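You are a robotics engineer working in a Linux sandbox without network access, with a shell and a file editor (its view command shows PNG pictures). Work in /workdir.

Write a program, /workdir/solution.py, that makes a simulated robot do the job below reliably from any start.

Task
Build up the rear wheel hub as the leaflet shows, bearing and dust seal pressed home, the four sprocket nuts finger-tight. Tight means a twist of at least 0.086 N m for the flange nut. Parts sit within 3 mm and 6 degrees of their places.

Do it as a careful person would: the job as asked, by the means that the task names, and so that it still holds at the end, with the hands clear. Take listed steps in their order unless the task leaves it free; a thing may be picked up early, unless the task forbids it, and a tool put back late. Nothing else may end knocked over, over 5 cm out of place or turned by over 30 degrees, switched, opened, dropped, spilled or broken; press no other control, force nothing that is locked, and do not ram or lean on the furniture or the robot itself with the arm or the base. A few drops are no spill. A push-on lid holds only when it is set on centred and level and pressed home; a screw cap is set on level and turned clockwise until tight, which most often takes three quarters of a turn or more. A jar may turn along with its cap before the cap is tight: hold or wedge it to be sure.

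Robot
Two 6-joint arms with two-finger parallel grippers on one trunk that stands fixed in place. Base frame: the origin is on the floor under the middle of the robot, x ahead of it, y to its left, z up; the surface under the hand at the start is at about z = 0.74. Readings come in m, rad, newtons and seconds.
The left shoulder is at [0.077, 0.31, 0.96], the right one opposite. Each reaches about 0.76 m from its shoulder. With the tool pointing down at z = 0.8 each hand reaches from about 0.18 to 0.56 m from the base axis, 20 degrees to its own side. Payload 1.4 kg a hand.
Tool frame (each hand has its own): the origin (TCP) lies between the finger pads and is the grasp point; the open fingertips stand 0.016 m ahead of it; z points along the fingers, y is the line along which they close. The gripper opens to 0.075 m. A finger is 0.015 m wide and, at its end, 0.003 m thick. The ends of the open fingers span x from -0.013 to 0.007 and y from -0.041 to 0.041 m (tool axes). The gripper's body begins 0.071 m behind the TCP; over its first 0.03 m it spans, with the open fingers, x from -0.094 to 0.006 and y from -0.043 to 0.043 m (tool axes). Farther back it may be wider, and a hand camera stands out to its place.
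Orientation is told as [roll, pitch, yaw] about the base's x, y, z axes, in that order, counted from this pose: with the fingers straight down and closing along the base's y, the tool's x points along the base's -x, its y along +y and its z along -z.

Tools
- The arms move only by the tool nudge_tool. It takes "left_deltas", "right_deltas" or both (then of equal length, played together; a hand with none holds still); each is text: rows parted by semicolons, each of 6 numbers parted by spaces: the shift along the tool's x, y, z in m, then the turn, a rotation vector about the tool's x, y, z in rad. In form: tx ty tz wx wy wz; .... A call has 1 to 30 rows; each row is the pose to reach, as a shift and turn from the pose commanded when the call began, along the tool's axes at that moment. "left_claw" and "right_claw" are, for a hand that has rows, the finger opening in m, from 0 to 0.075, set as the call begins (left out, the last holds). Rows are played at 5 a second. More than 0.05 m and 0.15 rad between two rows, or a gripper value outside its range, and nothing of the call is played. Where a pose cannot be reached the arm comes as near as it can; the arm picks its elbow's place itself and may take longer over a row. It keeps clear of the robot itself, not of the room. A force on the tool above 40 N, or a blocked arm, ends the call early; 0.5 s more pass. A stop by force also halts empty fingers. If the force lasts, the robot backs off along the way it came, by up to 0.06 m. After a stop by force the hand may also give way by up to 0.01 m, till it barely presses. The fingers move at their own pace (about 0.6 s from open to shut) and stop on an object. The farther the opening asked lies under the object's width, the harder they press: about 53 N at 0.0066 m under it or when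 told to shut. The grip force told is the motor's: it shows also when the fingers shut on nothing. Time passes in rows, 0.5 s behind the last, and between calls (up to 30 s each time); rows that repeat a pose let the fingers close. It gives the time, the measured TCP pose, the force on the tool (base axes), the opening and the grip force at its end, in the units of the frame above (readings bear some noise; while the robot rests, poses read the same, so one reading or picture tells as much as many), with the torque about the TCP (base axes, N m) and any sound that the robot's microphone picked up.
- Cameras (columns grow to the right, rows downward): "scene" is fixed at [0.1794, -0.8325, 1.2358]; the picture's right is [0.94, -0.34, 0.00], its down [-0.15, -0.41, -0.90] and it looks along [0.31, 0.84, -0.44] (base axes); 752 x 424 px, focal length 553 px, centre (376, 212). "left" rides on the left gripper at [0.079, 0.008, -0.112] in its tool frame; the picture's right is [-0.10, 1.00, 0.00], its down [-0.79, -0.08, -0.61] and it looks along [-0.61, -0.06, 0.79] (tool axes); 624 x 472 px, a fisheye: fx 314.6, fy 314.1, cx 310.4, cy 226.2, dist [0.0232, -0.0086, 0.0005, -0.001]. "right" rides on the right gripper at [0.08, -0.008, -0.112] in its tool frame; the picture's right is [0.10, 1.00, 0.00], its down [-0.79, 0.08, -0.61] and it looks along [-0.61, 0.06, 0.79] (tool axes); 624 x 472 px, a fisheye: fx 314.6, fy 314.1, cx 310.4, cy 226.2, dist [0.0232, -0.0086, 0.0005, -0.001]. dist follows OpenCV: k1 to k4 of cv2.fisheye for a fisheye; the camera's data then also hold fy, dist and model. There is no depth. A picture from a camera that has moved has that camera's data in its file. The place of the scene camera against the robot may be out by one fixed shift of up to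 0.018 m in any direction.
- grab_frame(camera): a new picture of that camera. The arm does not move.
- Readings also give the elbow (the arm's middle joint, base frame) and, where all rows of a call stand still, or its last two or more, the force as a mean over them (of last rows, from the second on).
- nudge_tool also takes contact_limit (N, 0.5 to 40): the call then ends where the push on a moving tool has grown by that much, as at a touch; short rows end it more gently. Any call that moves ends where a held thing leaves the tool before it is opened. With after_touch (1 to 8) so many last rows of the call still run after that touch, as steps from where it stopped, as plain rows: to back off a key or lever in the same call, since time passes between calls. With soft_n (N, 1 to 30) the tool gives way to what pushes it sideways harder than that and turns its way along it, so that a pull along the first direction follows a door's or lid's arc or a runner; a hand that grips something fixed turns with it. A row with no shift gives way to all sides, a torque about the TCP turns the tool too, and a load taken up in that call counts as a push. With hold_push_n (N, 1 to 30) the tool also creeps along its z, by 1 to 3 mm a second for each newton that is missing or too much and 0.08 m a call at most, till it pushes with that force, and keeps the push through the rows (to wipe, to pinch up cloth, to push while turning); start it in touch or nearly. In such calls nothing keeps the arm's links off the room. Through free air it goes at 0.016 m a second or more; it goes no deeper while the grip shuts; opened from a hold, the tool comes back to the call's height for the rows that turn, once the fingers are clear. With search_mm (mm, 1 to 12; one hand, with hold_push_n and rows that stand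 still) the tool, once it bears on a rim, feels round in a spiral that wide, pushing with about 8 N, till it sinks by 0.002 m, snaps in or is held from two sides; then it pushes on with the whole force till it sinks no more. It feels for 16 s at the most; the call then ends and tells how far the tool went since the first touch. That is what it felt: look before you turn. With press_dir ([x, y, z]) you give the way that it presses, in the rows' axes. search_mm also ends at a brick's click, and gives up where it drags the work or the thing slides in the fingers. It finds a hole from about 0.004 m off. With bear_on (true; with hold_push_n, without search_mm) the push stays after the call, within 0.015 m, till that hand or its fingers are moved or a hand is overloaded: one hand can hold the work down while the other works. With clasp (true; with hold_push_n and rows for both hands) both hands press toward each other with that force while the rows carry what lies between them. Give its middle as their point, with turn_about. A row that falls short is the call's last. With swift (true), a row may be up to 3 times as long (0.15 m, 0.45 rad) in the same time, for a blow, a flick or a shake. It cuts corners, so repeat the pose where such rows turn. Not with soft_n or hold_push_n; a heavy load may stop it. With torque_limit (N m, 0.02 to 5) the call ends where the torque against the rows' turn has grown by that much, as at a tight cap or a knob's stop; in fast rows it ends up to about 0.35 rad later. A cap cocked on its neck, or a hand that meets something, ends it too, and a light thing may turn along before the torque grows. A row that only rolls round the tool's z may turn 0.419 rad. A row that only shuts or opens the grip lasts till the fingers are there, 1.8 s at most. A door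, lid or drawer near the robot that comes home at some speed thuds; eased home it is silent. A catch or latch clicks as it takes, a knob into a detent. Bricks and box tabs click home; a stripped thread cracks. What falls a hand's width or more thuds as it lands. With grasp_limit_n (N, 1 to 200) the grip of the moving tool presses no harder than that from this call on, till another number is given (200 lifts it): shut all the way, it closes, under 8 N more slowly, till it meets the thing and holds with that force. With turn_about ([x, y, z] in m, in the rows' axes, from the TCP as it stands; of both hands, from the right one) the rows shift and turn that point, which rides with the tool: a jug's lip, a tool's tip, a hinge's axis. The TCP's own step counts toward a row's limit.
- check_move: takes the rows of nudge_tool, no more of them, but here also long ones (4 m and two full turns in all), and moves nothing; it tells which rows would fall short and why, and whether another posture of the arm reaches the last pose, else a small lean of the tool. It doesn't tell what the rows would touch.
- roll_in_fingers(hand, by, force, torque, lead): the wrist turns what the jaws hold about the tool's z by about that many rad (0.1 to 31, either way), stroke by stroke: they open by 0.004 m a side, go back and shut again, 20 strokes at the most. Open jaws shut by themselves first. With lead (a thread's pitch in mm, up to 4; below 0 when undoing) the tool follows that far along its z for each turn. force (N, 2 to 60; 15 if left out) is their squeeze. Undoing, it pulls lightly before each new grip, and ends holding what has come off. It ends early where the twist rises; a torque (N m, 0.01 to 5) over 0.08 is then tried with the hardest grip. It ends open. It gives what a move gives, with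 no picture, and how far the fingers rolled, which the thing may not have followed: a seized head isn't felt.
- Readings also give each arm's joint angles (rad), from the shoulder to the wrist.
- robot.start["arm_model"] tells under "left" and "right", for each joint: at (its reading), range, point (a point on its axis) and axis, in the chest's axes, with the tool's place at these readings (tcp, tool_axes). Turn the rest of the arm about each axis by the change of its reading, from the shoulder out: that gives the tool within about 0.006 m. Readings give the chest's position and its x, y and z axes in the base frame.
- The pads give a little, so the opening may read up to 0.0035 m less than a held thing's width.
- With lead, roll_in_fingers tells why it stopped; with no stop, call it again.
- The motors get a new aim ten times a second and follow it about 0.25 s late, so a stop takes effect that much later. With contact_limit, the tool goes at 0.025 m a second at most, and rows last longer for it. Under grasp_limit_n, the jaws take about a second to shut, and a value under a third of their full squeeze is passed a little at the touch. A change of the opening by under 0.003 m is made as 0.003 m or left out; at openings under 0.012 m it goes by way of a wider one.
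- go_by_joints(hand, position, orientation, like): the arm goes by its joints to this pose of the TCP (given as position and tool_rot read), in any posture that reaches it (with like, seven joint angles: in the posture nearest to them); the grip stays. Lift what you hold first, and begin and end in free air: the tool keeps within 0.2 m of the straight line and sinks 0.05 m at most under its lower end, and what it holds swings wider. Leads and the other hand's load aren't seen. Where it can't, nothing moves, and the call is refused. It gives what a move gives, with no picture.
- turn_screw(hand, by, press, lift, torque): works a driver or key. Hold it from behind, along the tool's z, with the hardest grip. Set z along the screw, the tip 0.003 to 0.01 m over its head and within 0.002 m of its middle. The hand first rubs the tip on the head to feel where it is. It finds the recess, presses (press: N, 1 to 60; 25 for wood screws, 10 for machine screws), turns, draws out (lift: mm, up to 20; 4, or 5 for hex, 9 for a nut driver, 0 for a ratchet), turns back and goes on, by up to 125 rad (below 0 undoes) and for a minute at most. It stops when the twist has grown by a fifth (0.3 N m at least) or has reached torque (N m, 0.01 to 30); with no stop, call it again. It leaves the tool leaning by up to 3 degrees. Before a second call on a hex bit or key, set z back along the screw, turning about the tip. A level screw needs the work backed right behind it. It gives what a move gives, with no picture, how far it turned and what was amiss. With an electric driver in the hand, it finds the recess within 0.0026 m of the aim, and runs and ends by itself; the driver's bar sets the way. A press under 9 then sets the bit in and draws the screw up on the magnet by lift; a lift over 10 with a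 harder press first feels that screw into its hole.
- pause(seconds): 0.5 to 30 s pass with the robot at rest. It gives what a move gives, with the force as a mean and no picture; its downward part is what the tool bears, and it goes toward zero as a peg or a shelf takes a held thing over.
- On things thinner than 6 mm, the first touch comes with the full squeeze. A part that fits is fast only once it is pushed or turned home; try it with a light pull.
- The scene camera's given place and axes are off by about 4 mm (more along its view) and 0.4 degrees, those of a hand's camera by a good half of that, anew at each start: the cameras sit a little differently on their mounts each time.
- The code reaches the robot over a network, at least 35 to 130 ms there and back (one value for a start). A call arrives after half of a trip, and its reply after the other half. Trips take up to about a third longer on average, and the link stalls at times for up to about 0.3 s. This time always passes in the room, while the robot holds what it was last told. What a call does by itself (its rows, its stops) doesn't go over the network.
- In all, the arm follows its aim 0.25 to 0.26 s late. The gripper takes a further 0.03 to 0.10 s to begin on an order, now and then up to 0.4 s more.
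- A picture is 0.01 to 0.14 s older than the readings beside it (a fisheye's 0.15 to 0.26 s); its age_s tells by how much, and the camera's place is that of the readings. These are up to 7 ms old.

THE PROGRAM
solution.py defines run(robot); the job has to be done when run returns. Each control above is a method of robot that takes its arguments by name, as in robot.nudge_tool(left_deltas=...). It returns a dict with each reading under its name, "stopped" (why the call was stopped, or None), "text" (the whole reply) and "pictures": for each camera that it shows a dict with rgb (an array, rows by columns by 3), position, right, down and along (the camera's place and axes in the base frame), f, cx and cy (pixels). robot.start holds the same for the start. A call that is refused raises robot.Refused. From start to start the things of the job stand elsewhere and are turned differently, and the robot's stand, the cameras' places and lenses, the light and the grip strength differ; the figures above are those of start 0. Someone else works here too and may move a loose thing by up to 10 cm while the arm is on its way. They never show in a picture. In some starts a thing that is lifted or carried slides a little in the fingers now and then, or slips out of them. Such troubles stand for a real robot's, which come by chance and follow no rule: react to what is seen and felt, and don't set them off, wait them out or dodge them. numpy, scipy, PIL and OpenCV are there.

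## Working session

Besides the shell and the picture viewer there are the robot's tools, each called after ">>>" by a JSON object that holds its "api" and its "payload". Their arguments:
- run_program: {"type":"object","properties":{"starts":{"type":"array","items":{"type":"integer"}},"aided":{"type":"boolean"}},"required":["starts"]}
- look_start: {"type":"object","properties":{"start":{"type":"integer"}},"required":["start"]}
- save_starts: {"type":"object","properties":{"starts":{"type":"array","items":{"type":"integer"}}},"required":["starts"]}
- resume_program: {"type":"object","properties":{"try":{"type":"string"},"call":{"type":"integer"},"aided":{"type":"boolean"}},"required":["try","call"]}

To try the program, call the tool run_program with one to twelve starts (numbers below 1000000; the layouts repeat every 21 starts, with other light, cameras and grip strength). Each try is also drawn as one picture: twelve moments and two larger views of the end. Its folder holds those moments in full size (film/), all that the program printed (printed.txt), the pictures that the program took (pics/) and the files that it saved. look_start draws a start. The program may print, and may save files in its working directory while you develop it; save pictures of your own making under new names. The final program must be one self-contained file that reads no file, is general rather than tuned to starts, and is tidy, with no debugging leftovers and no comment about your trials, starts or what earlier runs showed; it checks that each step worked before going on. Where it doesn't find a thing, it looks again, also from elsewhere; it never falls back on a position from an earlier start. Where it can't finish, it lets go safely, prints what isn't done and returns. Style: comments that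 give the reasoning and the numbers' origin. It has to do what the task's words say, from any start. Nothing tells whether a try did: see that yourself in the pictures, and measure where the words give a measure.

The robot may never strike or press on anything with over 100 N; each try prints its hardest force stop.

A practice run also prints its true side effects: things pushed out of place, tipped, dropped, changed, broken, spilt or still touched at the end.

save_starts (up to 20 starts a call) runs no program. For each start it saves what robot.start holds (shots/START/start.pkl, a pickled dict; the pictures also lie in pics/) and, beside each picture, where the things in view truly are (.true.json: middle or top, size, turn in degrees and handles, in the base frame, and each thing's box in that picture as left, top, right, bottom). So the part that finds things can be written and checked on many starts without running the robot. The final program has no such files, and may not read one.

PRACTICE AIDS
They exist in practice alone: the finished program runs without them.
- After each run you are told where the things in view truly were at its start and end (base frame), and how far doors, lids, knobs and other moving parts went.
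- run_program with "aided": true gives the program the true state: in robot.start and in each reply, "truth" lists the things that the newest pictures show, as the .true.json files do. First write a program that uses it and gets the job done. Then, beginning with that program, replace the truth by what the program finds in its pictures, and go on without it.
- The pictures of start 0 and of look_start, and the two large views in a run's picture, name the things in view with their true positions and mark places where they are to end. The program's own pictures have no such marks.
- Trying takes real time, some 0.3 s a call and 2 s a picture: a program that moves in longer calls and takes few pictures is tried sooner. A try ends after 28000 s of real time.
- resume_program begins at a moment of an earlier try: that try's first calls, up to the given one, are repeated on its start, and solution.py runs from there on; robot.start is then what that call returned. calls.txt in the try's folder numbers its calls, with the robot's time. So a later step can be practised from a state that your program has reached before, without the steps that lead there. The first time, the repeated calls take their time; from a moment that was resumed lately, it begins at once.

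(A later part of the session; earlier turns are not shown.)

```bash
cd /workdir; ls; wc -l src/*; ls runs | tail -20
```

```text
__pycache__
an1.py
crop.py
dev
mont.py
pics
runs
shots
solution.py
src
src_ctx5
src_old
start0
v
    94 src/a_geometry.py
   167 src/b_shapes.py
   173 src/c_view.py
   198 src/d_arm.py
   308 src/e_bench.py
   283 src/f_hand.py
   606 src/g_job.py
  1829 total
033_start4
033_start5
034_start0
034_start10
034_start11
034_start12
034_start15
034_start16
034_start17
034_start3
034_start6
034_start7
034_start8
034_start9
035_start10
035_start15
035_start6
035_start7
035_start8
035_start9
```

```bash
cd /workdir; cat src/a_geometry.py src/b_shapes.py
```

```text
"""Builds up the rear wheel hub as its leaflet shows."""
import collections
import functools
import itertools
import re

import cv2
import numpy as np
from scipy.spatial.transform import Rotation

MM = 1e-3
DEG = np.pi / 180
TABLE = 0.74                     # height of the bench; the arms are calibrated against it
UP = np.array([0.0, 0.0, 1.0])
DOWNWARD = np.diag([-1.0, 1.0, -1.0])    # the tool's axes at roll = pitch = yaw = 0


# ---------------------------------------------------------------- poses (4 x 4 matrices)

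def rigid(rotation, position=(0, 0, 0)):
    pose = np.eye(4)
    pose[:3, :3], pose[:3, 3] = rotation, position
    return pose


def shift(x=0.0, y=0.0, z=0.0):
    return rigid(np.eye(3), (x, y, z))


def turn(x=0.0, y=0.0, z=0.0):
    return rigid(Rotation.from_rotvec([x, y, z]).as_matrix())


def upright(position, yaw=0.0):
    return shift(*position) @ turn(z=yaw)


def tool_pose(position, yaw, lean=0.0):
    """The fingers point down, swung forward by `lean` toward the heading `yaw`."""
    return upright(position, yaw) @ turn(y=-lean) @ rigid(DOWNWARD)


def inverse(pose):
    return np.linalg.inv(pose)


def apply(pose, points):
    """Maps points by a pose, or a list of points by each of a stack of poses."""
    return np.asarray(points) @ np.swapaxes(pose[..., :3, :3], -1, -2) + (pose[:3, 3] if pose.ndim == 2 else pose[..., None, :3, 3])


def moved(pose, step):
    """The pose shifted by step[:3] and turned about its own origin by step[3:], in outer axes."""
    return rigid(turn(*step[3:])[:3, :3] @ pose[:3, :3], pose[:3, 3] + step[:3])


def offset(start, end):
    """The step with which `moved` takes start to end; also for stacks of poses."""
    rotation = end[..., :3, :3] @ np.swapaxes(start[..., :3, :3], -1, -2)
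    return np.concatenate([end[..., :3, 3] - start[..., :3, 3], Rotation.from_matrix(rotation).as_rotvec()], -1)


def heading(vector):
    return np.arctan2(vector[..., 1], vector[..., 0])


def yaw_of(pose):
    return heading(pose[..., :3, 0])


def levelled(pose, z):
    return upright((*pose[:2, 3], z), yaw_of(pose))


def tilt_of(pose):
    return np.arccos(np.clip(pose[2, 2], -1, 1))


def wrapped(angle, period=2 * np.pi):
    return (angle + period / 2) % period - period / 2


def length(vector):
    return np.linalg.norm(vector, axis=-1)


def dot(first, second):
    return (first * second).sum(axis=-1)


def spread(across, up, tilt, yaw):
    """Standard deviations of a pose, from millimetres and degrees."""
    return np.array([across * MM, across * MM, up * MM, tilt * DEG, tilt * DEG, yaw * DEG])


# ---------------------------------------------------------------- shapes
# Dimensions are in millimetres, measured on the parts; z counts from a part's foot.

def arc(radius, z, start=0.0, end=2 * np.pi, at=(0, 0)):
    """Points about 2 mm apart on a level arc, each with the step to the next one."""
    count = max(int(abs(end - start) * max(radius / 2, 3.5)), 2)
    angle = start + (end - start) * (np.arange(count) + 0.5) / count
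    cos, sin, pace = np.cos(angle), np.sin(angle), radius * (end - start) / count
    return np.c_[at[0] + radius * cos, at[1] + radius * sin, np.full(count, z), -sin * pace, cos * pace, 0 * cos]


def line(start, end):
    start, run = np.array(start, float), np.subtract(end, start)
    count = max(int(length(run) / 1.5), 2)
    return np.c_[start + run * (np.arange(count)[:, None] + 0.5) / count, np.tile(run / count, (count, 1))]


def mirrored(*edges):
    edges = np.vstack(edges)
    return np.vstack([edges, edges * [1, -1, 1, 1, -1, 1]])


def repeated(times, *edges):
    edges = np.vstack(edges).reshape(-1, 3)
    return np.vstack([apply(turn(z=2 * np.pi * k / times), edges).reshape(-1, 6) for k in range(times)])


def within(value, low, high):
    # The margin keeps an edge from being hidden by the faces that meet in it.
    return (value > low + 0.25) & (value < high - 0.25)


def rings(x, y, z, *sections):
    """Whether points lie in any of the rings (inner radius, outer radius, bottom, top)."""
    radius = np.hypot(x, y)
    return np.any([within(radius, a, b) & within(z, c, d) for a, b, c, d in sections], axis=0)


def folded(x, y):
    """Maps a shape with the symmetry of a square onto its first eighth."""
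    return np.maximum(abs(x), abs(y)), np.minimum(abs(x), abs(y))


class Shape:
    """Sharp edges, upright cylinders (x, y, radius, bottom, top) and a test for `inside`, all at the pose `lie`."""

    def __init__(self, edges, solid, barrels=(), lie=np.eye(4)):
        self.sharp, self.solid, self.barrels, self.lie = np.vstack(edges), solid, barrels, lie
        self.points = apply(lie, self.sharp[:, :3] * MM)
        self.radius, self.height = length(self.points[:, :2]).max(), self.points[:, 2].max()

    def set_on_bench(self, rotation):
        """The rotation, with the shift that centres the turned shape and has it touch the bench."""
        points = apply(rotation, self.points)
        low, high = points.min(axis=0), points.max(axis=0)
        return shift(*-(low + high)[:2] / 2, -low[2]) @ rotation

    def contains(self, points):
        return self.solid(*np.moveaxis(apply(inverse(self.lie), points) / MM, -1, 0))

    def outline(self, eye):
        """The sharp edges and, as seen from `eye`, the flanks of the cylinders."""
        edges = [self.sharp]
        for x, y, radius, low, high in self.barrels:
            toward = apply(inverse(self.lie), eye)[:2] / MM - (x, y)
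            half = np.arccos(min(radius / length(toward), 1))
            for angle in heading(toward) + np.array([-half, half]):
                foot = x + radius * np.cos(angle), y + radius * np.sin(angle)
                edges.append(line((*foot, low), (*foot, high)))
        edges = np.vstack(edges) * MM
        return np.c_[apply(self.lie, edges[:, :3]), edges[:, 3:] @ self.lie[:3, :3].T]


def fingers(opening):
    """Both fingers in the tool's frame: wedges with a straight front and a slanting back."""
    half = opening / MM / 2
    corners = [(6, half + 2.9, 16), (6, half + 7.64, -10.7), (6, half + 15.2, -29)]
    edges = mirrored(line(*corners[:2]), line(*corners[1:]), line((-6.45, half, 16), (-37.3, half + 1.33, -19)),
                     line((4, half, 16), (-5.5, half, 16)), line((6, half + 0.5, 16), (6, half + 2, 16)))
    return Shape([edges], lambda x, y, z: np.zeros(x.shape, bool))


def hand(opening):
    """The fingers and the rail above them, a little oversize, as something that hides other things."""
    def solid(x, y, z):
        rise, out = 16 - z, abs(y) - opening / MM / 2
        thick = np.maximum(3.9 + 0.18 * rise, -2.4 + 0.42 * rise)
        finger = (rise > -0.7) & (x < 6.8) & (x > -7.5 - 0.95 * rise) & (out > -0.7) & (out < thick)
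        return finger | ((rise > 74) & (x < 7) & (abs(y) < 65))
    return Shape([line((0, 0, -60), (0, 0, 16))], solid)


def hub_solid(x, y, z):
    rib = (folded(x, y)[1] < 2.35) & rings(x, y, z, (19, 60, 0, 59.1))
    return rib | rings(x, y, z, (56.3, 60.5, 0, 62), (10, 60, 0, 37.8), (57, 72, 46.5, 50.3), (57, 72, 4, 8),
                       (18.9, 24, 0, 61.5), (10, 24, 0, 49.7))


HUB = Shape([arc(72, 50.3), arc(72, 46.5), arc(60.5, 62), arc(56.3, 62), arc(56.3, 37.8),
             arc(24, 61.5), arc(18.9, 61.5), arc(18.9, 49.7), arc(10, 49.7),
             repeated(4, mirrored(line((27, 2.6, 59.1), (54, 2.6, 59.1))))], hub_solid)

STUD = 45 / np.sqrt(2)
STUDS = [(STUD, STUD), (-STUD, STUD), (-STUD, -STUD), (STUD, -STUD)]


def carrier_solid(x, y, z):
    stud = rings(abs(x) - STUD, abs(y) - STUD, z, (-1, 4, 19, 40))
    return stud | rings(x, y, z, (5.9, 58, 18, 23.8), (20.1, 25.8, 19, 36.6), (5.9, 25, 19, 29.1))


CARRIER = Shape([arc(57.9, 23.8), arc(57.9, 18), arc(25.8, 36.6), arc(20.1, 36.6), arc(20.1, 29.1), arc(5.9, 29.1),
                 repeated(4, arc(2.9, 41, at=STUDS[0]))], carrier_solid, [(*at, 3.95, 24.5, 39.5) for at in STUDS])


def sprocket_solid(x, y, z):
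    x, y = folded(x, y)
    return rings(x, y, z, (26.4, 71, 0, 6)) & (np.hypot(x - 50, y) > 9.1) & (np.hypot(x - STUD, y - STUD) > 4.6)


SPROCKET = Shape([edge for z in (0, 6) for edge in (
    arc(26.4, z), repeated(4, arc(4.4, z, at=STUDS[0]), arc(8.9, z, at=(50, 0))))], sprocket_solid)

# The carrier with the sprocket on it, whose holes show the turn when nuts hide the studs.
CROWN = Shape([CARRIER.sharp, arc(26.4, 30.3), repeated(4, arc(8.9, 30.3, at=(50, 0)))],
              lambda x, y, z: carrier_solid(x, y, z) | sprocket_solid(x, y, z - 24.3), CARRIER.barrels)


POCKET = 37.5                    # from the hub's axis to the middle of a damper in its pocket


def damper_shape():
    """Two lobes on a thin bridge, curved about the axis of the hub that they fit; x runs through the slot."""
    inner, outer, slot, end, top = 24.7, 55.3, 4.55, 2.85, 22
    span = {r: (np.arcsin(slot / r), np.pi / 4 - np.arcsin(end / r)) for r in (inner, outer)}
    corner = lambda r, k, z: (r * np.cos(span[r][k]), r * np.sin(span[r][k]), z)
    edges = [line(corner(inner, 0, top), corner(outer, 0, top))]
    for z in (0, top):
        edges += [arc(inner, z, *span[inner]), arc(outer, z, *span[outer]), line(corner(inner, 1, z), corner(outer, 1, z))]
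    edges += [line(corner(r, k, 3), corner(r, k, top)) for r in span for k in (0, 1)]

    def solid(x, y, z):
        x = x + POCKET
        return rings(x, y, z, (inner, outer, 0, top)) & ((x - abs(y)) / np.sqrt(2) > end + 0.3) & ((abs(y) > slot + 0.3) | (z < 2))
    return Shape([mirrored(*edges) - [POCKET, 0, 0, 0, 0, 0]], solid)


def bush(inner, outer, top, *marks):
    """A plain ring; `marks` are the radii of further circles on its top."""
    return Shape([arc(r, z) for r in (inner, outer) for z in (0, top)] + [arc(r, top) for r in marks],
                 lambda x, y, z: rings(x, y, z, (inner, outer, 0, top)), [(0, 0, outer, 0, top)])


def nut_solid(x, y, z):
    flat = np.hypot(x, y) * np.cos(wrapped(np.arctan2(y, x), np.pi / 3))
    return ((flat < 6.25) & rings(x, y, z, (4.1, 9, 0, 12))) | rings(x, y, z, (4.1, 8.6, 0, 1.2))


DAMPER = damper_shape()
TUBE = bush(5.85, 9.45, 33.6)
BEARING = bush(5.85, 18.3, 12, 8.95, 15.25)
SEAL = bush(11.85, 19.7, 6.5)
COLLAR = bush(5.95, 11.2, 22)
NUT = Shape([arc(4.1, 12), arc(4.1, 0), arc(8.6, 0.5),
             repeated(6, line((6.5, -3, 12), (6.5, 3, 12)), line((6.5, 3.75, 3), (6.5, 3.75, 11)))], nut_solid)
```

```bash
cd /workdir; cat src/c_view.py src/d_arm.py
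```

```text
# ---------------------------------------------------------------- pictures and the fitting of shapes to them

SIGHT_STEPS = np.r_[np.arange(1.2, 20, 1.0), np.arange(20, 130, 2.0)] * MM


def camera_pose(picture):
    left, _, right = np.linalg.svd(np.c_[picture["right"], picture["down"], picture["along"]])
    return rigid(left @ right, picture["position"])


class Fit:
    """Where a shape was found, what the picture alone tells of that, and how well its edges matched."""

    def __init__(self, pose, weight, match, extent):
        self.pose, self.weight, self.match, self.extent = pose, weight, match, extent


class View:
    """A picture of a hand's fisheye camera, taken at the joint readings `joints`."""

    def __init__(self, picture, arm, joints, opening):
        self.rgb, self.arm, self.joints, self.opening = picture["rgb"], arm, joints, opening
        self.focal = np.array([picture["f"], picture["fy"]])
        self.centre = np.array([picture["cx"], picture["cy"]])
        self.bend = np.r_[np.asarray(picture["dist"])[::-1], 1]
        self.image = cv2.GaussianBlur(self.rgb.astype(np.float32), (0, 0), 0.6)
        self.locate()

    def locate(self):
        """Takes up the arm's newest calibration."""
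        self.tool = self.arm.true_pose(self.joints)
        self.camera = self.tool @ self.arm.mount()
        self.eye, self.to_camera = self.camera[:3, 3], inverse(self.camera)

    def grain(self):
        """The picture's gradients as complex numbers, squared so that they don't tell which side is the brighter."""
        blurred = cv2.GaussianBlur(self.image, (0, 0), 1.2)
        slope = (cv2.Sobel(blurred, -1, 1, 0) + 1j * cv2.Sobel(blurred, -1, 0, 1)) / 8
        slope = np.take_along_axis(slope, abs(slope).argmax(axis=2)[..., None], 2)[..., 0]
        return (slope ** 2 / (abs(slope) ** 2 + 4)).astype(np.complex64)

    def colours(self):
        """Masks of the materials. Tones are logarithms counted from the bench's wood, which cancels light and cast."""
        red, green, blue = np.moveaxis(np.log(self.image + 4), -1, 0)
        tone, warmth = np.dstack([red - green, blue - green, green]), (red - blue) * (green > 3.5)
        red, blue, light = np.moveaxis(tone - np.median(tone[warmth >= 0.75 * np.percentile(warmth, 85)], axis=0), -1, 0)
        plain = (blue - red > 0.22) & (red > -0.45)
        return {"wood": (abs(red) < 0.07) & (abs(blue) < 0.09), "plain": plain,
                "black": plain & (light < -0.25), "grey": plain & (light > -0.45),
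                "brass": (blue < -0.1) & (blue + red < -0.15) & (red > -0.3), "red": red > 0.35, "green": red < -0.45}

    def past_hand(self):
        """A mask of the pixels that show something else than the hand and the lens's dark corners."""
        rows, columns = self.rgb.shape[:2]
        pixels = np.stack(np.meshgrid(np.arange(4, columns, 8), np.arange(4, rows, 8)), -1)
        blind = self.behind_hand(self.eye + self.rays(pixels.reshape(-1, 2))).reshape(pixels.shape[:2])
        blind |= length((pixels - self.centre) / self.focal) > 1.05
        return cv2.resize(cv2.dilate(np.uint8(blind), np.ones((3, 3))), (columns, rows), interpolation=cv2.INTER_NEAREST) == 0

    def project(self, points):
        points = apply(self.to_camera, points)
        aside = length(points[..., :2]) + 1e-12
        angle = np.arctan2(aside, points[..., 2])
        scale = angle * np.polyval(self.bend, np.minimum(angle, 1.5) ** 2) / aside
        return points[..., :2] * scale[..., None] * self.focal + self.centre

    def rays(self, pixels):
        flat = (pixels - self.centre) / self.focal
        angle = bent = length(flat) + 1e-12
        for _ in range(4):
            angle = bent / np.polyval(self.bend, angle ** 2)
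        rays = np.concatenate([flat * (np.sin(angle) / bent)[..., None], np.cos(angle)[..., None]], -1)
        return rays @ self.camera[:3, :3].T

    def in_frame(self, pixels, margin=5):
        return np.all((pixels > margin) & (pixels < np.array(self.rgb.shape[1::-1]) - 1 - margin), axis=-1)

    def hidden(self, points, things):
        """Which points lie behind any of the (shape, pose) pairs."""
        toward = self.eye - points
        sight = points[:, None] + (toward / length(toward)[:, None])[:, None] * SIGHT_STEPS[:, None]
        hidden = np.zeros(len(points), bool)
        for shape, pose in things:
            hidden |= shape.contains(apply(inverse(pose), sight)).any(axis=1)
        return hidden

    def behind_hand(self, points):
        toward = self.eye - points
        # The hand lies between 0.06 and 0.2 m from its camera.
        ranges = np.minimum(np.arange(0.06, 0.2, 1.5 * MM), length(toward)[:, None] - MM)
        sight = self.eye - (toward / length(toward)[:, None])[:, None] * ranges[..., None]
        return hand(self.opening).contains(apply(inverse(self.tool), sight)).any(axis=1)

    def seen_edges(self, shape, pose, others, past_hand=True):
        """The shape's edges, in its own frame, that nothing hides."""
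        edges = shape.outline(apply(inverse(pose), self.eye))
        edges = edges[self.in_frame(self.project(apply(pose, edges[:, :3])))]
        points = apply(pose, edges[:, :3])
        hidden = self.hidden(points, [(shape, pose), *others])
        return edges[~(hidden | self.behind_hand(points))] if past_hand else edges[~hidden]

    def trace(self, edges, pose):
        """Points, pixels, the unit normals there and the pixels that each point stands for."""
        points = apply(pose, edges[:, :3])
        pixels = self.project(points)
        along = self.project(points + edges[:, 3:] @ pose[:3, :3].T * 0.1) - pixels
        extent = length(along) + 1e-9
        return points, pixels, along[:, ::-1] * [-1, 1] / extent[:, None], extent * 10

    def nearest_edges(self, pixels, normals, reach):
        """How far along each normal the likeliest step in colour lies, and its contrast."""
        steps = np.arange(-reach - 1, reach + 1.01, 0.5)
        colours = 0
        for aside in (-1, 0, 1):
            spots = (pixels + aside * normals[:, ::-1] * [-1, 1])[:, None] + normals[:, None] * steps[:, None]
            colours = colours + cv2.remap(self.image, spots.astype(np.float32), None, cv2.INTER_CUBIC) / 3
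        slope = length(colours[:, 2:] - colours[:, :-2])
        before, here, after, steps = slope[:, :-2], slope[:, 1:-1], slope[:, 2:], steps[2:-2]
        merit = np.where((here >= before) & (here > after), np.sqrt(here) * np.exp(-(steps / reach) ** 2), 0)
        best = np.arange(len(merit)), merit.argmax(axis=1)
        peak = 0.25 * (before[best] - after[best]) / np.minimum(before[best] - 2 * here[best] + after[best], -1e-6)
        brightness = colours[:, 2:-2][best].mean(axis=1)
        return steps[best[1]] + np.clip(peak, -0.5, 0.5), (merit[best] > 0) * here[best] / (3 + 0.03 * brightness)

    def fit(self, shape, guess, doubt, others=(), reach=4, past_hand=True):
        """Moves the shape from `guess` (standard deviations `doubt`) until its edges lie on the picture's."""
        pose, prior = guess, np.diag(1 / doubt ** 2)
        reaches = [r for r in (12, 9, 7, 5, 4, 3) if r <= reach] + [2.5, 2, 2, 1.5, 1.5]
        for count, reach in enumerate(reaches):
            if count in (0, len(reaches) - 3):
                edges = self.seen_edges(shape, pose, others, past_hand)
            if len(edges) < 8:
                return Fit(guess, np.zeros((6, 6)), 0.0, 0.0)
            points, pixels, normals, extent = self.trace(edges, pose)
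            miss, contrast = self.nearest_edges(pixels, normals, reach)
            slopes = np.stack([((self.project(points + 1e-5 * axis) - pixels) * normals).sum(1) for axis in np.eye(3)], 1) / 1e-5
            jacobian = np.c_[slopes, np.cross(points - pose[:3, 3], slopes)]
            # An edge is good to a quarter of a pixel over stretches of 15 pixels: about one unit of weight a pixel.
            weights = extent * np.minimum(contrast, 1) / (1 + (miss / (0.3 * reach)) ** 2) * min(1, (2 / reach) ** 2)
            weight, pull = jacobian.T @ (jacobian * weights[:, None]), jacobian.T @ (weights * miss)
            # Blur and chamfers blunt a part's apparent size by some 0.15 mm, and so the range that follows from it.
            ray = np.r_[pose[:3, 3] - self.eye, 0, 0, 0] * 0.15 * MM / shape.radius
            keep = np.eye(6) - np.outer(weight @ ray, ray) / (1 + ray @ weight @ ray)
            weight, pull = keep @ weight, keep @ pull
            pose = moved(pose, np.linalg.solve(weight + prior, pull - prior @ offset(guess, pose)))
        hits = np.minimum(contrast, 1) * np.exp(-(miss / 0.8) ** 2)
        return Fit(pose, weight, np.average(hits, weights=extent), extent.sum())

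    def slide(self, shape, pose, radius, others=(), past_hand=True):
        """The pose swung about the camera, by up to `radius` pixels, to where its edges match best."""
        edges = self.seen_edges(shape, pose, others, past_hand)
        if len(edges) < 8:
            return pose
        points, pixels, normals, extent = self.trace(edges, pose)
        field, score = np.pad(self.grain, radius), 0
        for (u, v), normal, size in zip(np.round(pixels).astype(int), normals, extent):
            score = score + size * (field[v:v + 2 * radius + 1, u:u + 2 * radius + 1] * complex(normal[0], -normal[1]) ** 2).real
        best = np.array(np.unravel_index(score.argmax(), score.shape)[::-1]) - radius
        ray = points.mean(axis=0) - self.eye
        slopes = [self.project(self.eye + ray + 1e-5 * np.cross(axis, ray)) - self.project(self.eye + ray) for axis in np.eye(3)]
        swing = np.linalg.pinv(np.transpose(slopes) / 1e-5, rcond=1e-3) @ best
        return shift(*self.eye) @ turn(*swing) @ shift(*-self.eye) @ pose

    def seek(self, shape, guess, pixels, yaws, ranges=(1,), others=()):
        """The best fit within so many pixels of a poor guess, from starts at these further turns and shares of its range."""
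        starts = [shift(*(guess[:3, 3] - self.eye) * (share - 1)) @ guess @ turn(z=yaw) for share in ranges for yaw in yaws]
        fits = [self.fit(shape, self.slide(shape, start, pixels, others), spread(20, 20, 4, 6), others, reach=9) for start in starts]
        return self.fit(shape, max(fits, key=lambda fit: fit.match).pose, spread(20, 20, 4, 6), others)


# ---------------------------------------------------------------- the arms

SHOULDERS = {"left": np.array([0.06, 0.3, 0.96]), "right": np.array([0.06, -0.3, 0.96])}
# From the arm's model: shoulder offset, upper arm, forearm (across, along), wrist, and the TCP
# along and beside the roll axis.
SHOULDER, UPPER, FORE, WRIST, REACH, ASIDE = 0.02, 0.264, (0.06, 0.245), 0.074, 0.1663, 0.044
FORE_LENGTH, FORE_ANGLE = np.hypot(*FORE), np.arctan2(*FORE)
# The elbow stays bent by 0.36 rad: nearer the stretch, the joints' friction reads as a force that stops the arm.
LIMITS = np.array([[-1.7, -0.6, FORE_ANGLE + 0.36, -1.5, -1.2, -2.0], [1.7, 1.9, 2.6, 1.5, 1.2, 2.0]])
STIFFNESS = np.array([80.0, 80.0, 80.0, 10.0, 10.0, 10.0])
# What may be amiss with an arm, as standard deviations: the zero of each joint, the sag of
# three joints, the place and the tilt of its foot, and the camera's seat (shift, turn).
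ERROR_SIZES = np.r_[np.array([1.5, 1.5, 1.5, 4, 2, 4, 0.4, 0.4, 0.6]) * DEG, [12 * MM] * 3, [0.7 * DEG] * 2,
                    np.array([1.5, 1.5, 3.5]) * MM, [0.25 * DEG] * 3]


def forward(joints):
    """The TCP's pose, from the shoulder, for one set of joint angles or a stack of them."""
    swing, upper, elbow, pitch, side, roll = np.moveaxis(joints, -1, 0)
    fore, wrist = upper + elbow - FORE_ANGLE, upper + elbow + pitch
    out = SHOULDER + UPPER * np.sin(upper) + FORE_LENGTH * np.sin(fore) + WRIST * np.sin(wrist)
    up = UPPER * np.cos(upper) + FORE_LENGTH * np.cos(fore) + WRIST * np.cos(wrist)
    axes = (Rotation.from_euler("ZYX", np.stack([swing, wrist, side], -1)) * Rotation.from_rotvec(roll[..., None] * UP)).as_matrix()
    pose = np.zeros(axes.shape[:-2] + (4, 4))
    pose[..., :3, :3], pose[..., 3, 3] = axes, 1
    pose[..., :3, 3] = np.stack([out * np.cos(swing), out * np.sin(swing), up], -1) + axes @ [ASIDE, 0, REACH]
    return pose


def backward(pose):
    """The joint angles, elbow up, for a pose from the shoulder; a stretched arm if it is too far."""
    x, z = pose[..., :3, 0], pose[..., :3, 2]
    wrist = pose[..., :3, 3] - ASIDE * x - REACH * z
    swing = heading(wrist)
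    ahead = np.stack([np.cos(swing), np.sin(swing), 0 * swing], -1)
    slope = np.arctan2(dot(z, ahead), z[..., 2]) % (2 * np.pi)
    out, up = dot(wrist, ahead) - SHOULDER - WRIST * np.sin(slope), wrist[..., 2] - WRIST * np.cos(slope)
    bend = np.arccos(np.clip((out ** 2 + up ** 2 - UPPER ** 2 - FORE_LENGTH ** 2) / (2 * UPPER * FORE_LENGTH), -1, 1))
    upper = np.arctan2(out, up) - np.arctan2(FORE_LENGTH * np.sin(bend), UPPER + FORE_LENGTH * np.cos(bend))
    level = np.cos(slope)[..., None] * ahead - np.sin(slope)[..., None] * UP
    side, roll = np.arcsin(dot(z, np.cross(ahead, UP))), np.arctan2(dot(np.cross(level, x), z), dot(level, x))
    return np.stack([swing, upper, bend + FORE_ANGLE, slope - upper - bend - FORE_ANGLE, side, roll], -1)


def joint_errors(joints, errors):
    """What the joints truly have over their readings: their zeros, and a sag with the links' weight."""
    upper, fore, wrist = np.moveaxis(np.sin(np.cumsum(joints[..., 1:4], -1) - [0, FORE_ANGLE, 0]), -1, 0)
    elbow, none = fore + 0.4 * wrist, 0 * wrist
    return errors[:6] + np.stack([none, errors[6] * (1.5 * upper + elbow), errors[7] * elbow, errors[8] * wrist, none, none], -1)


def jacobian(joints):
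    return offset(forward(joints), forward(joints + 1e-5 * np.eye(6))).T / 1e-5


class Arm:
    """One arm with its camera. Poses are true ones; joint angles are as the motors read them."""

    def __init__(self, robot, side, readings):
        self.robot, self.side, self.readings = robot, side, readings
        self.errors = np.zeros(len(ERROR_SIZES))
        self.given_mount = inverse(self.read_pose()) @ camera_pose(robot.start["pictures"][side])
        self.aim, self.adrift, self.snapped = self.joints(), True, False

    # -- what the arm reads, and where it truly is

    def read_pose(self):
        axes = Rotation.from_euler("xyz", self.readings[self.side + "_tool_rot"]).as_matrix() @ DOWNWARD
        return rigid(axes, self.readings[self.side + "_position"])

    def joints(self, read=None):
        return backward(shift(*-SHOULDERS[self.side]) @ (self.read_pose() if read is None else read))

    def opening(self):
        return self.readings[self.side + "_grip_width"]

    def foot(self, errors):
        return shift(*SHOULDERS[self.side] + errors[9:12]) @ turn(*errors[12:14])

    def mount(self, errors=None):
        errors = self.errors if errors is None else errors
        return self.given_mount @ shift(*errors[14:17]) @ turn(*errors[17:20])

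    def true_pose(self, joints, errors=None):
        errors = self.errors if errors is None else errors
        return self.foot(errors) @ forward(joints + joint_errors(joints, errors))

    def pose(self):
        return self.true_pose(self.joints())

    def solve(self, pose):
        true = backward(inverse(self.foot(self.errors)) @ pose)
        return true - joint_errors(true - self.errors[:6], self.errors)

    def slack(self, pose):
        """How many radians the tightest joint has to spare at this pose; below 0 it is out of reach."""
        joints = self.solve(pose)
        # The elbow has to stay bent both as it is read and as it truly is.
        least = LIMITS[0] + [0, 0, max(-self.errors[2], 0), 0, 0, 0]
        return np.minimum(joints - least, LIMITS[1] - joints).min(axis=-1)

    # -- moving

    def play(self, path, claw=None, **options):
        """Commands a list of joint angles, one a row. Returns why the call stopped early, if it did."""
        for first in range(0, len(path), 30):
            rows = np.array(path[first:first + 30])
            steps = offset(np.eye(4), inverse(forward(self.aim)) @ forward(rows))
            options[self.side + "_deltas"] = "; ".join(" ".join(f"{value:.5f}" for value in step) for step in steps)
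            if claw is not None:
                options[self.side + "_claw"] = float(np.clip(claw, 0, 0.075))
            reply = self.robot.nudge_tool(**options)
            self.readings.update(reply)
            # A push fit snaps as it takes and pops as it lets go.
            for sound in re.findall(r"\b(snap|pop)\b", reply["text"]):
                self.snapped = sound == "snap"
            self.adrift |= bool(reply["stopped"]) or "out of reach" in reply["text"]
            self.aim = self.joints() if "the measured one" in reply["text"] else rows[-1]
            if reply["stopped"]:
                return reply["stopped"]
        return None

    def anchor(self):
        """Rows count from the commanded pose, which is unsure after a stop. In free air, this sets it anew."""
        pose, joints = shift(*SHOULDERS[self.side]) @ forward(self.aim), self.readings[self.side + "_joint angles"]
        angles = Rotation.from_matrix(pose[:3, :3] @ DOWNWARD).as_euler("xyz")
        self.readings.update(self.robot.go_by_joints(hand=self.side, position=pose[:3, 3].tolist(), orientation=angles.tolist(), like=list(joints)))
        self.adrift = False

    def rows_to(self, joints, pace=35 * MM, start=None):
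        """Even steps of the joints, short enough for the limits of a row (0.05 m, 0.15 rad)."""
        start = self.aim if start is None else start
        for count in itertools.count(1):
            path = np.linspace(start, joints, count + 1)
            poses = forward(path)
            steps = offset(poses[:-1], poses[1:])
            if length(steps[:, :3]).max() <= pace and length(steps[:, 3:]).max() <= 0.14:
                return list(path[1:])

    def look(self):
        picture = self.robot.grab_frame(camera=self.side)["pictures"][self.side]
        return View(picture, self, self.joints(camera_pose(picture) @ inverse(self.given_mount)), self.opening())


class Calibration:
    """Finds both arms' errors from pictures of their own fingers and of parts that stand on the bench."""

    def __init__(self, arms):
        self.arms, self.sightings, self.finger_sightings, self.landmarks = arms, [], [], {}

    @staticmethod
    def whitener(fit, floor):
        """Scales a pose's residual to unit variance; `floor` is what the model itself leaves unexplained."""
        return np.linalg.inv(np.linalg.cholesky(np.linalg.inv(fit.weight + np.diag(1 / spread(300, 300, 90, 90) ** 2)) + np.diag(floor ** 2)))

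    def add(self, view, fit, part):
        self.landmarks.setdefault(part, np.r_[fit.pose[:2, 3], yaw_of(fit.pose)])
        self.sightings.append((view.arm, view.joints, view.to_camera @ fit.pose, self.whitener(fit, spread(0.7, 0.7, 0.15, 0.15)), part))

    def add_fingers(self, view):
        shape = fingers(view.opening)
        fit = view.fit(shape, view.slide(shape, view.tool, 12, past_hand=False), spread(4, 4, 0.3, 0.3), reach=5, past_hand=False)
        if fit.match > 0.6:
            self.finger_sightings.append((view.arm, view.tool, view.to_camera @ fit.pose, self.whitener(fit, spread(0.1, 0.1, 0.05, 0.05))))

    def residuals(self, values):
        count = len(ERROR_SIZES)
        poses = {part: upright((x, y, TABLE), yaw) for part, (x, y, yaw) in zip(self.landmarks, values[len(self.arms) * count:].reshape(-1, 3))}
        blocks = []
        for index, arm in enumerate(self.arms):
            errors = values[index * count:(index + 1) * count]
            mount = arm.mount(errors)
            blocks += [white @ offset(tool, tool @ mount @ seen) for who, tool, seen, white in self.finger_sightings if who is arm]
            own = [sighting[1:] for sighting in self.sightings if sighting[0] is arm]
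            if own:
                joints, seen, white, parts = zip(*own)
                miss = offset(np.array([poses[part] for part in parts]), arm.true_pose(np.array(joints), errors) @ mount @ np.array(seen))
                miss[:, 5] = wrapped(miss[:, 5], np.pi / 2)
                blocks += list(np.einsum("nij,nj->ni", white, miss))
        return np.array(blocks)

    def solve(self):
        values = np.concatenate([arm.errors for arm in self.arms] + list(self.landmarks.values()))
        prior = np.r_[np.tile(1 / ERROR_SIZES ** 2, len(self.arms)), np.zeros(3 * len(self.landmarks))]
        for count in range(4):
            miss = self.residuals(values)
            slopes = np.stack([(self.residuals(values + step) - miss).ravel() for step in 1e-6 * np.eye(len(values))], 1) / 1e-6
            # Once the estimate is near, a sighting that disagrees with the rest counts for less.
            weights = np.repeat(1 / (1 + (miss ** 2).sum(axis=1) / 25 * (count > 0)), 6)
            values = values - np.linalg.solve(slopes.T @ (slopes * weights[:, None]) + np.diag(prior + 1),
                                              slopes.T @ (weights * miss.ravel()) + prior * values)
        for arm in self.arms:
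            arm.errors, values = np.split(values, [len(ERROR_SIZES)])
        for part, (x, y, yaw) in zip(list(self.landmarks), values.reshape(-1, 3)):
            self.landmarks[part], part.pose = np.array([x, y, yaw]), upright((x, y, TABLE), yaw)
        return (miss ** 2).sum(axis=1)
```

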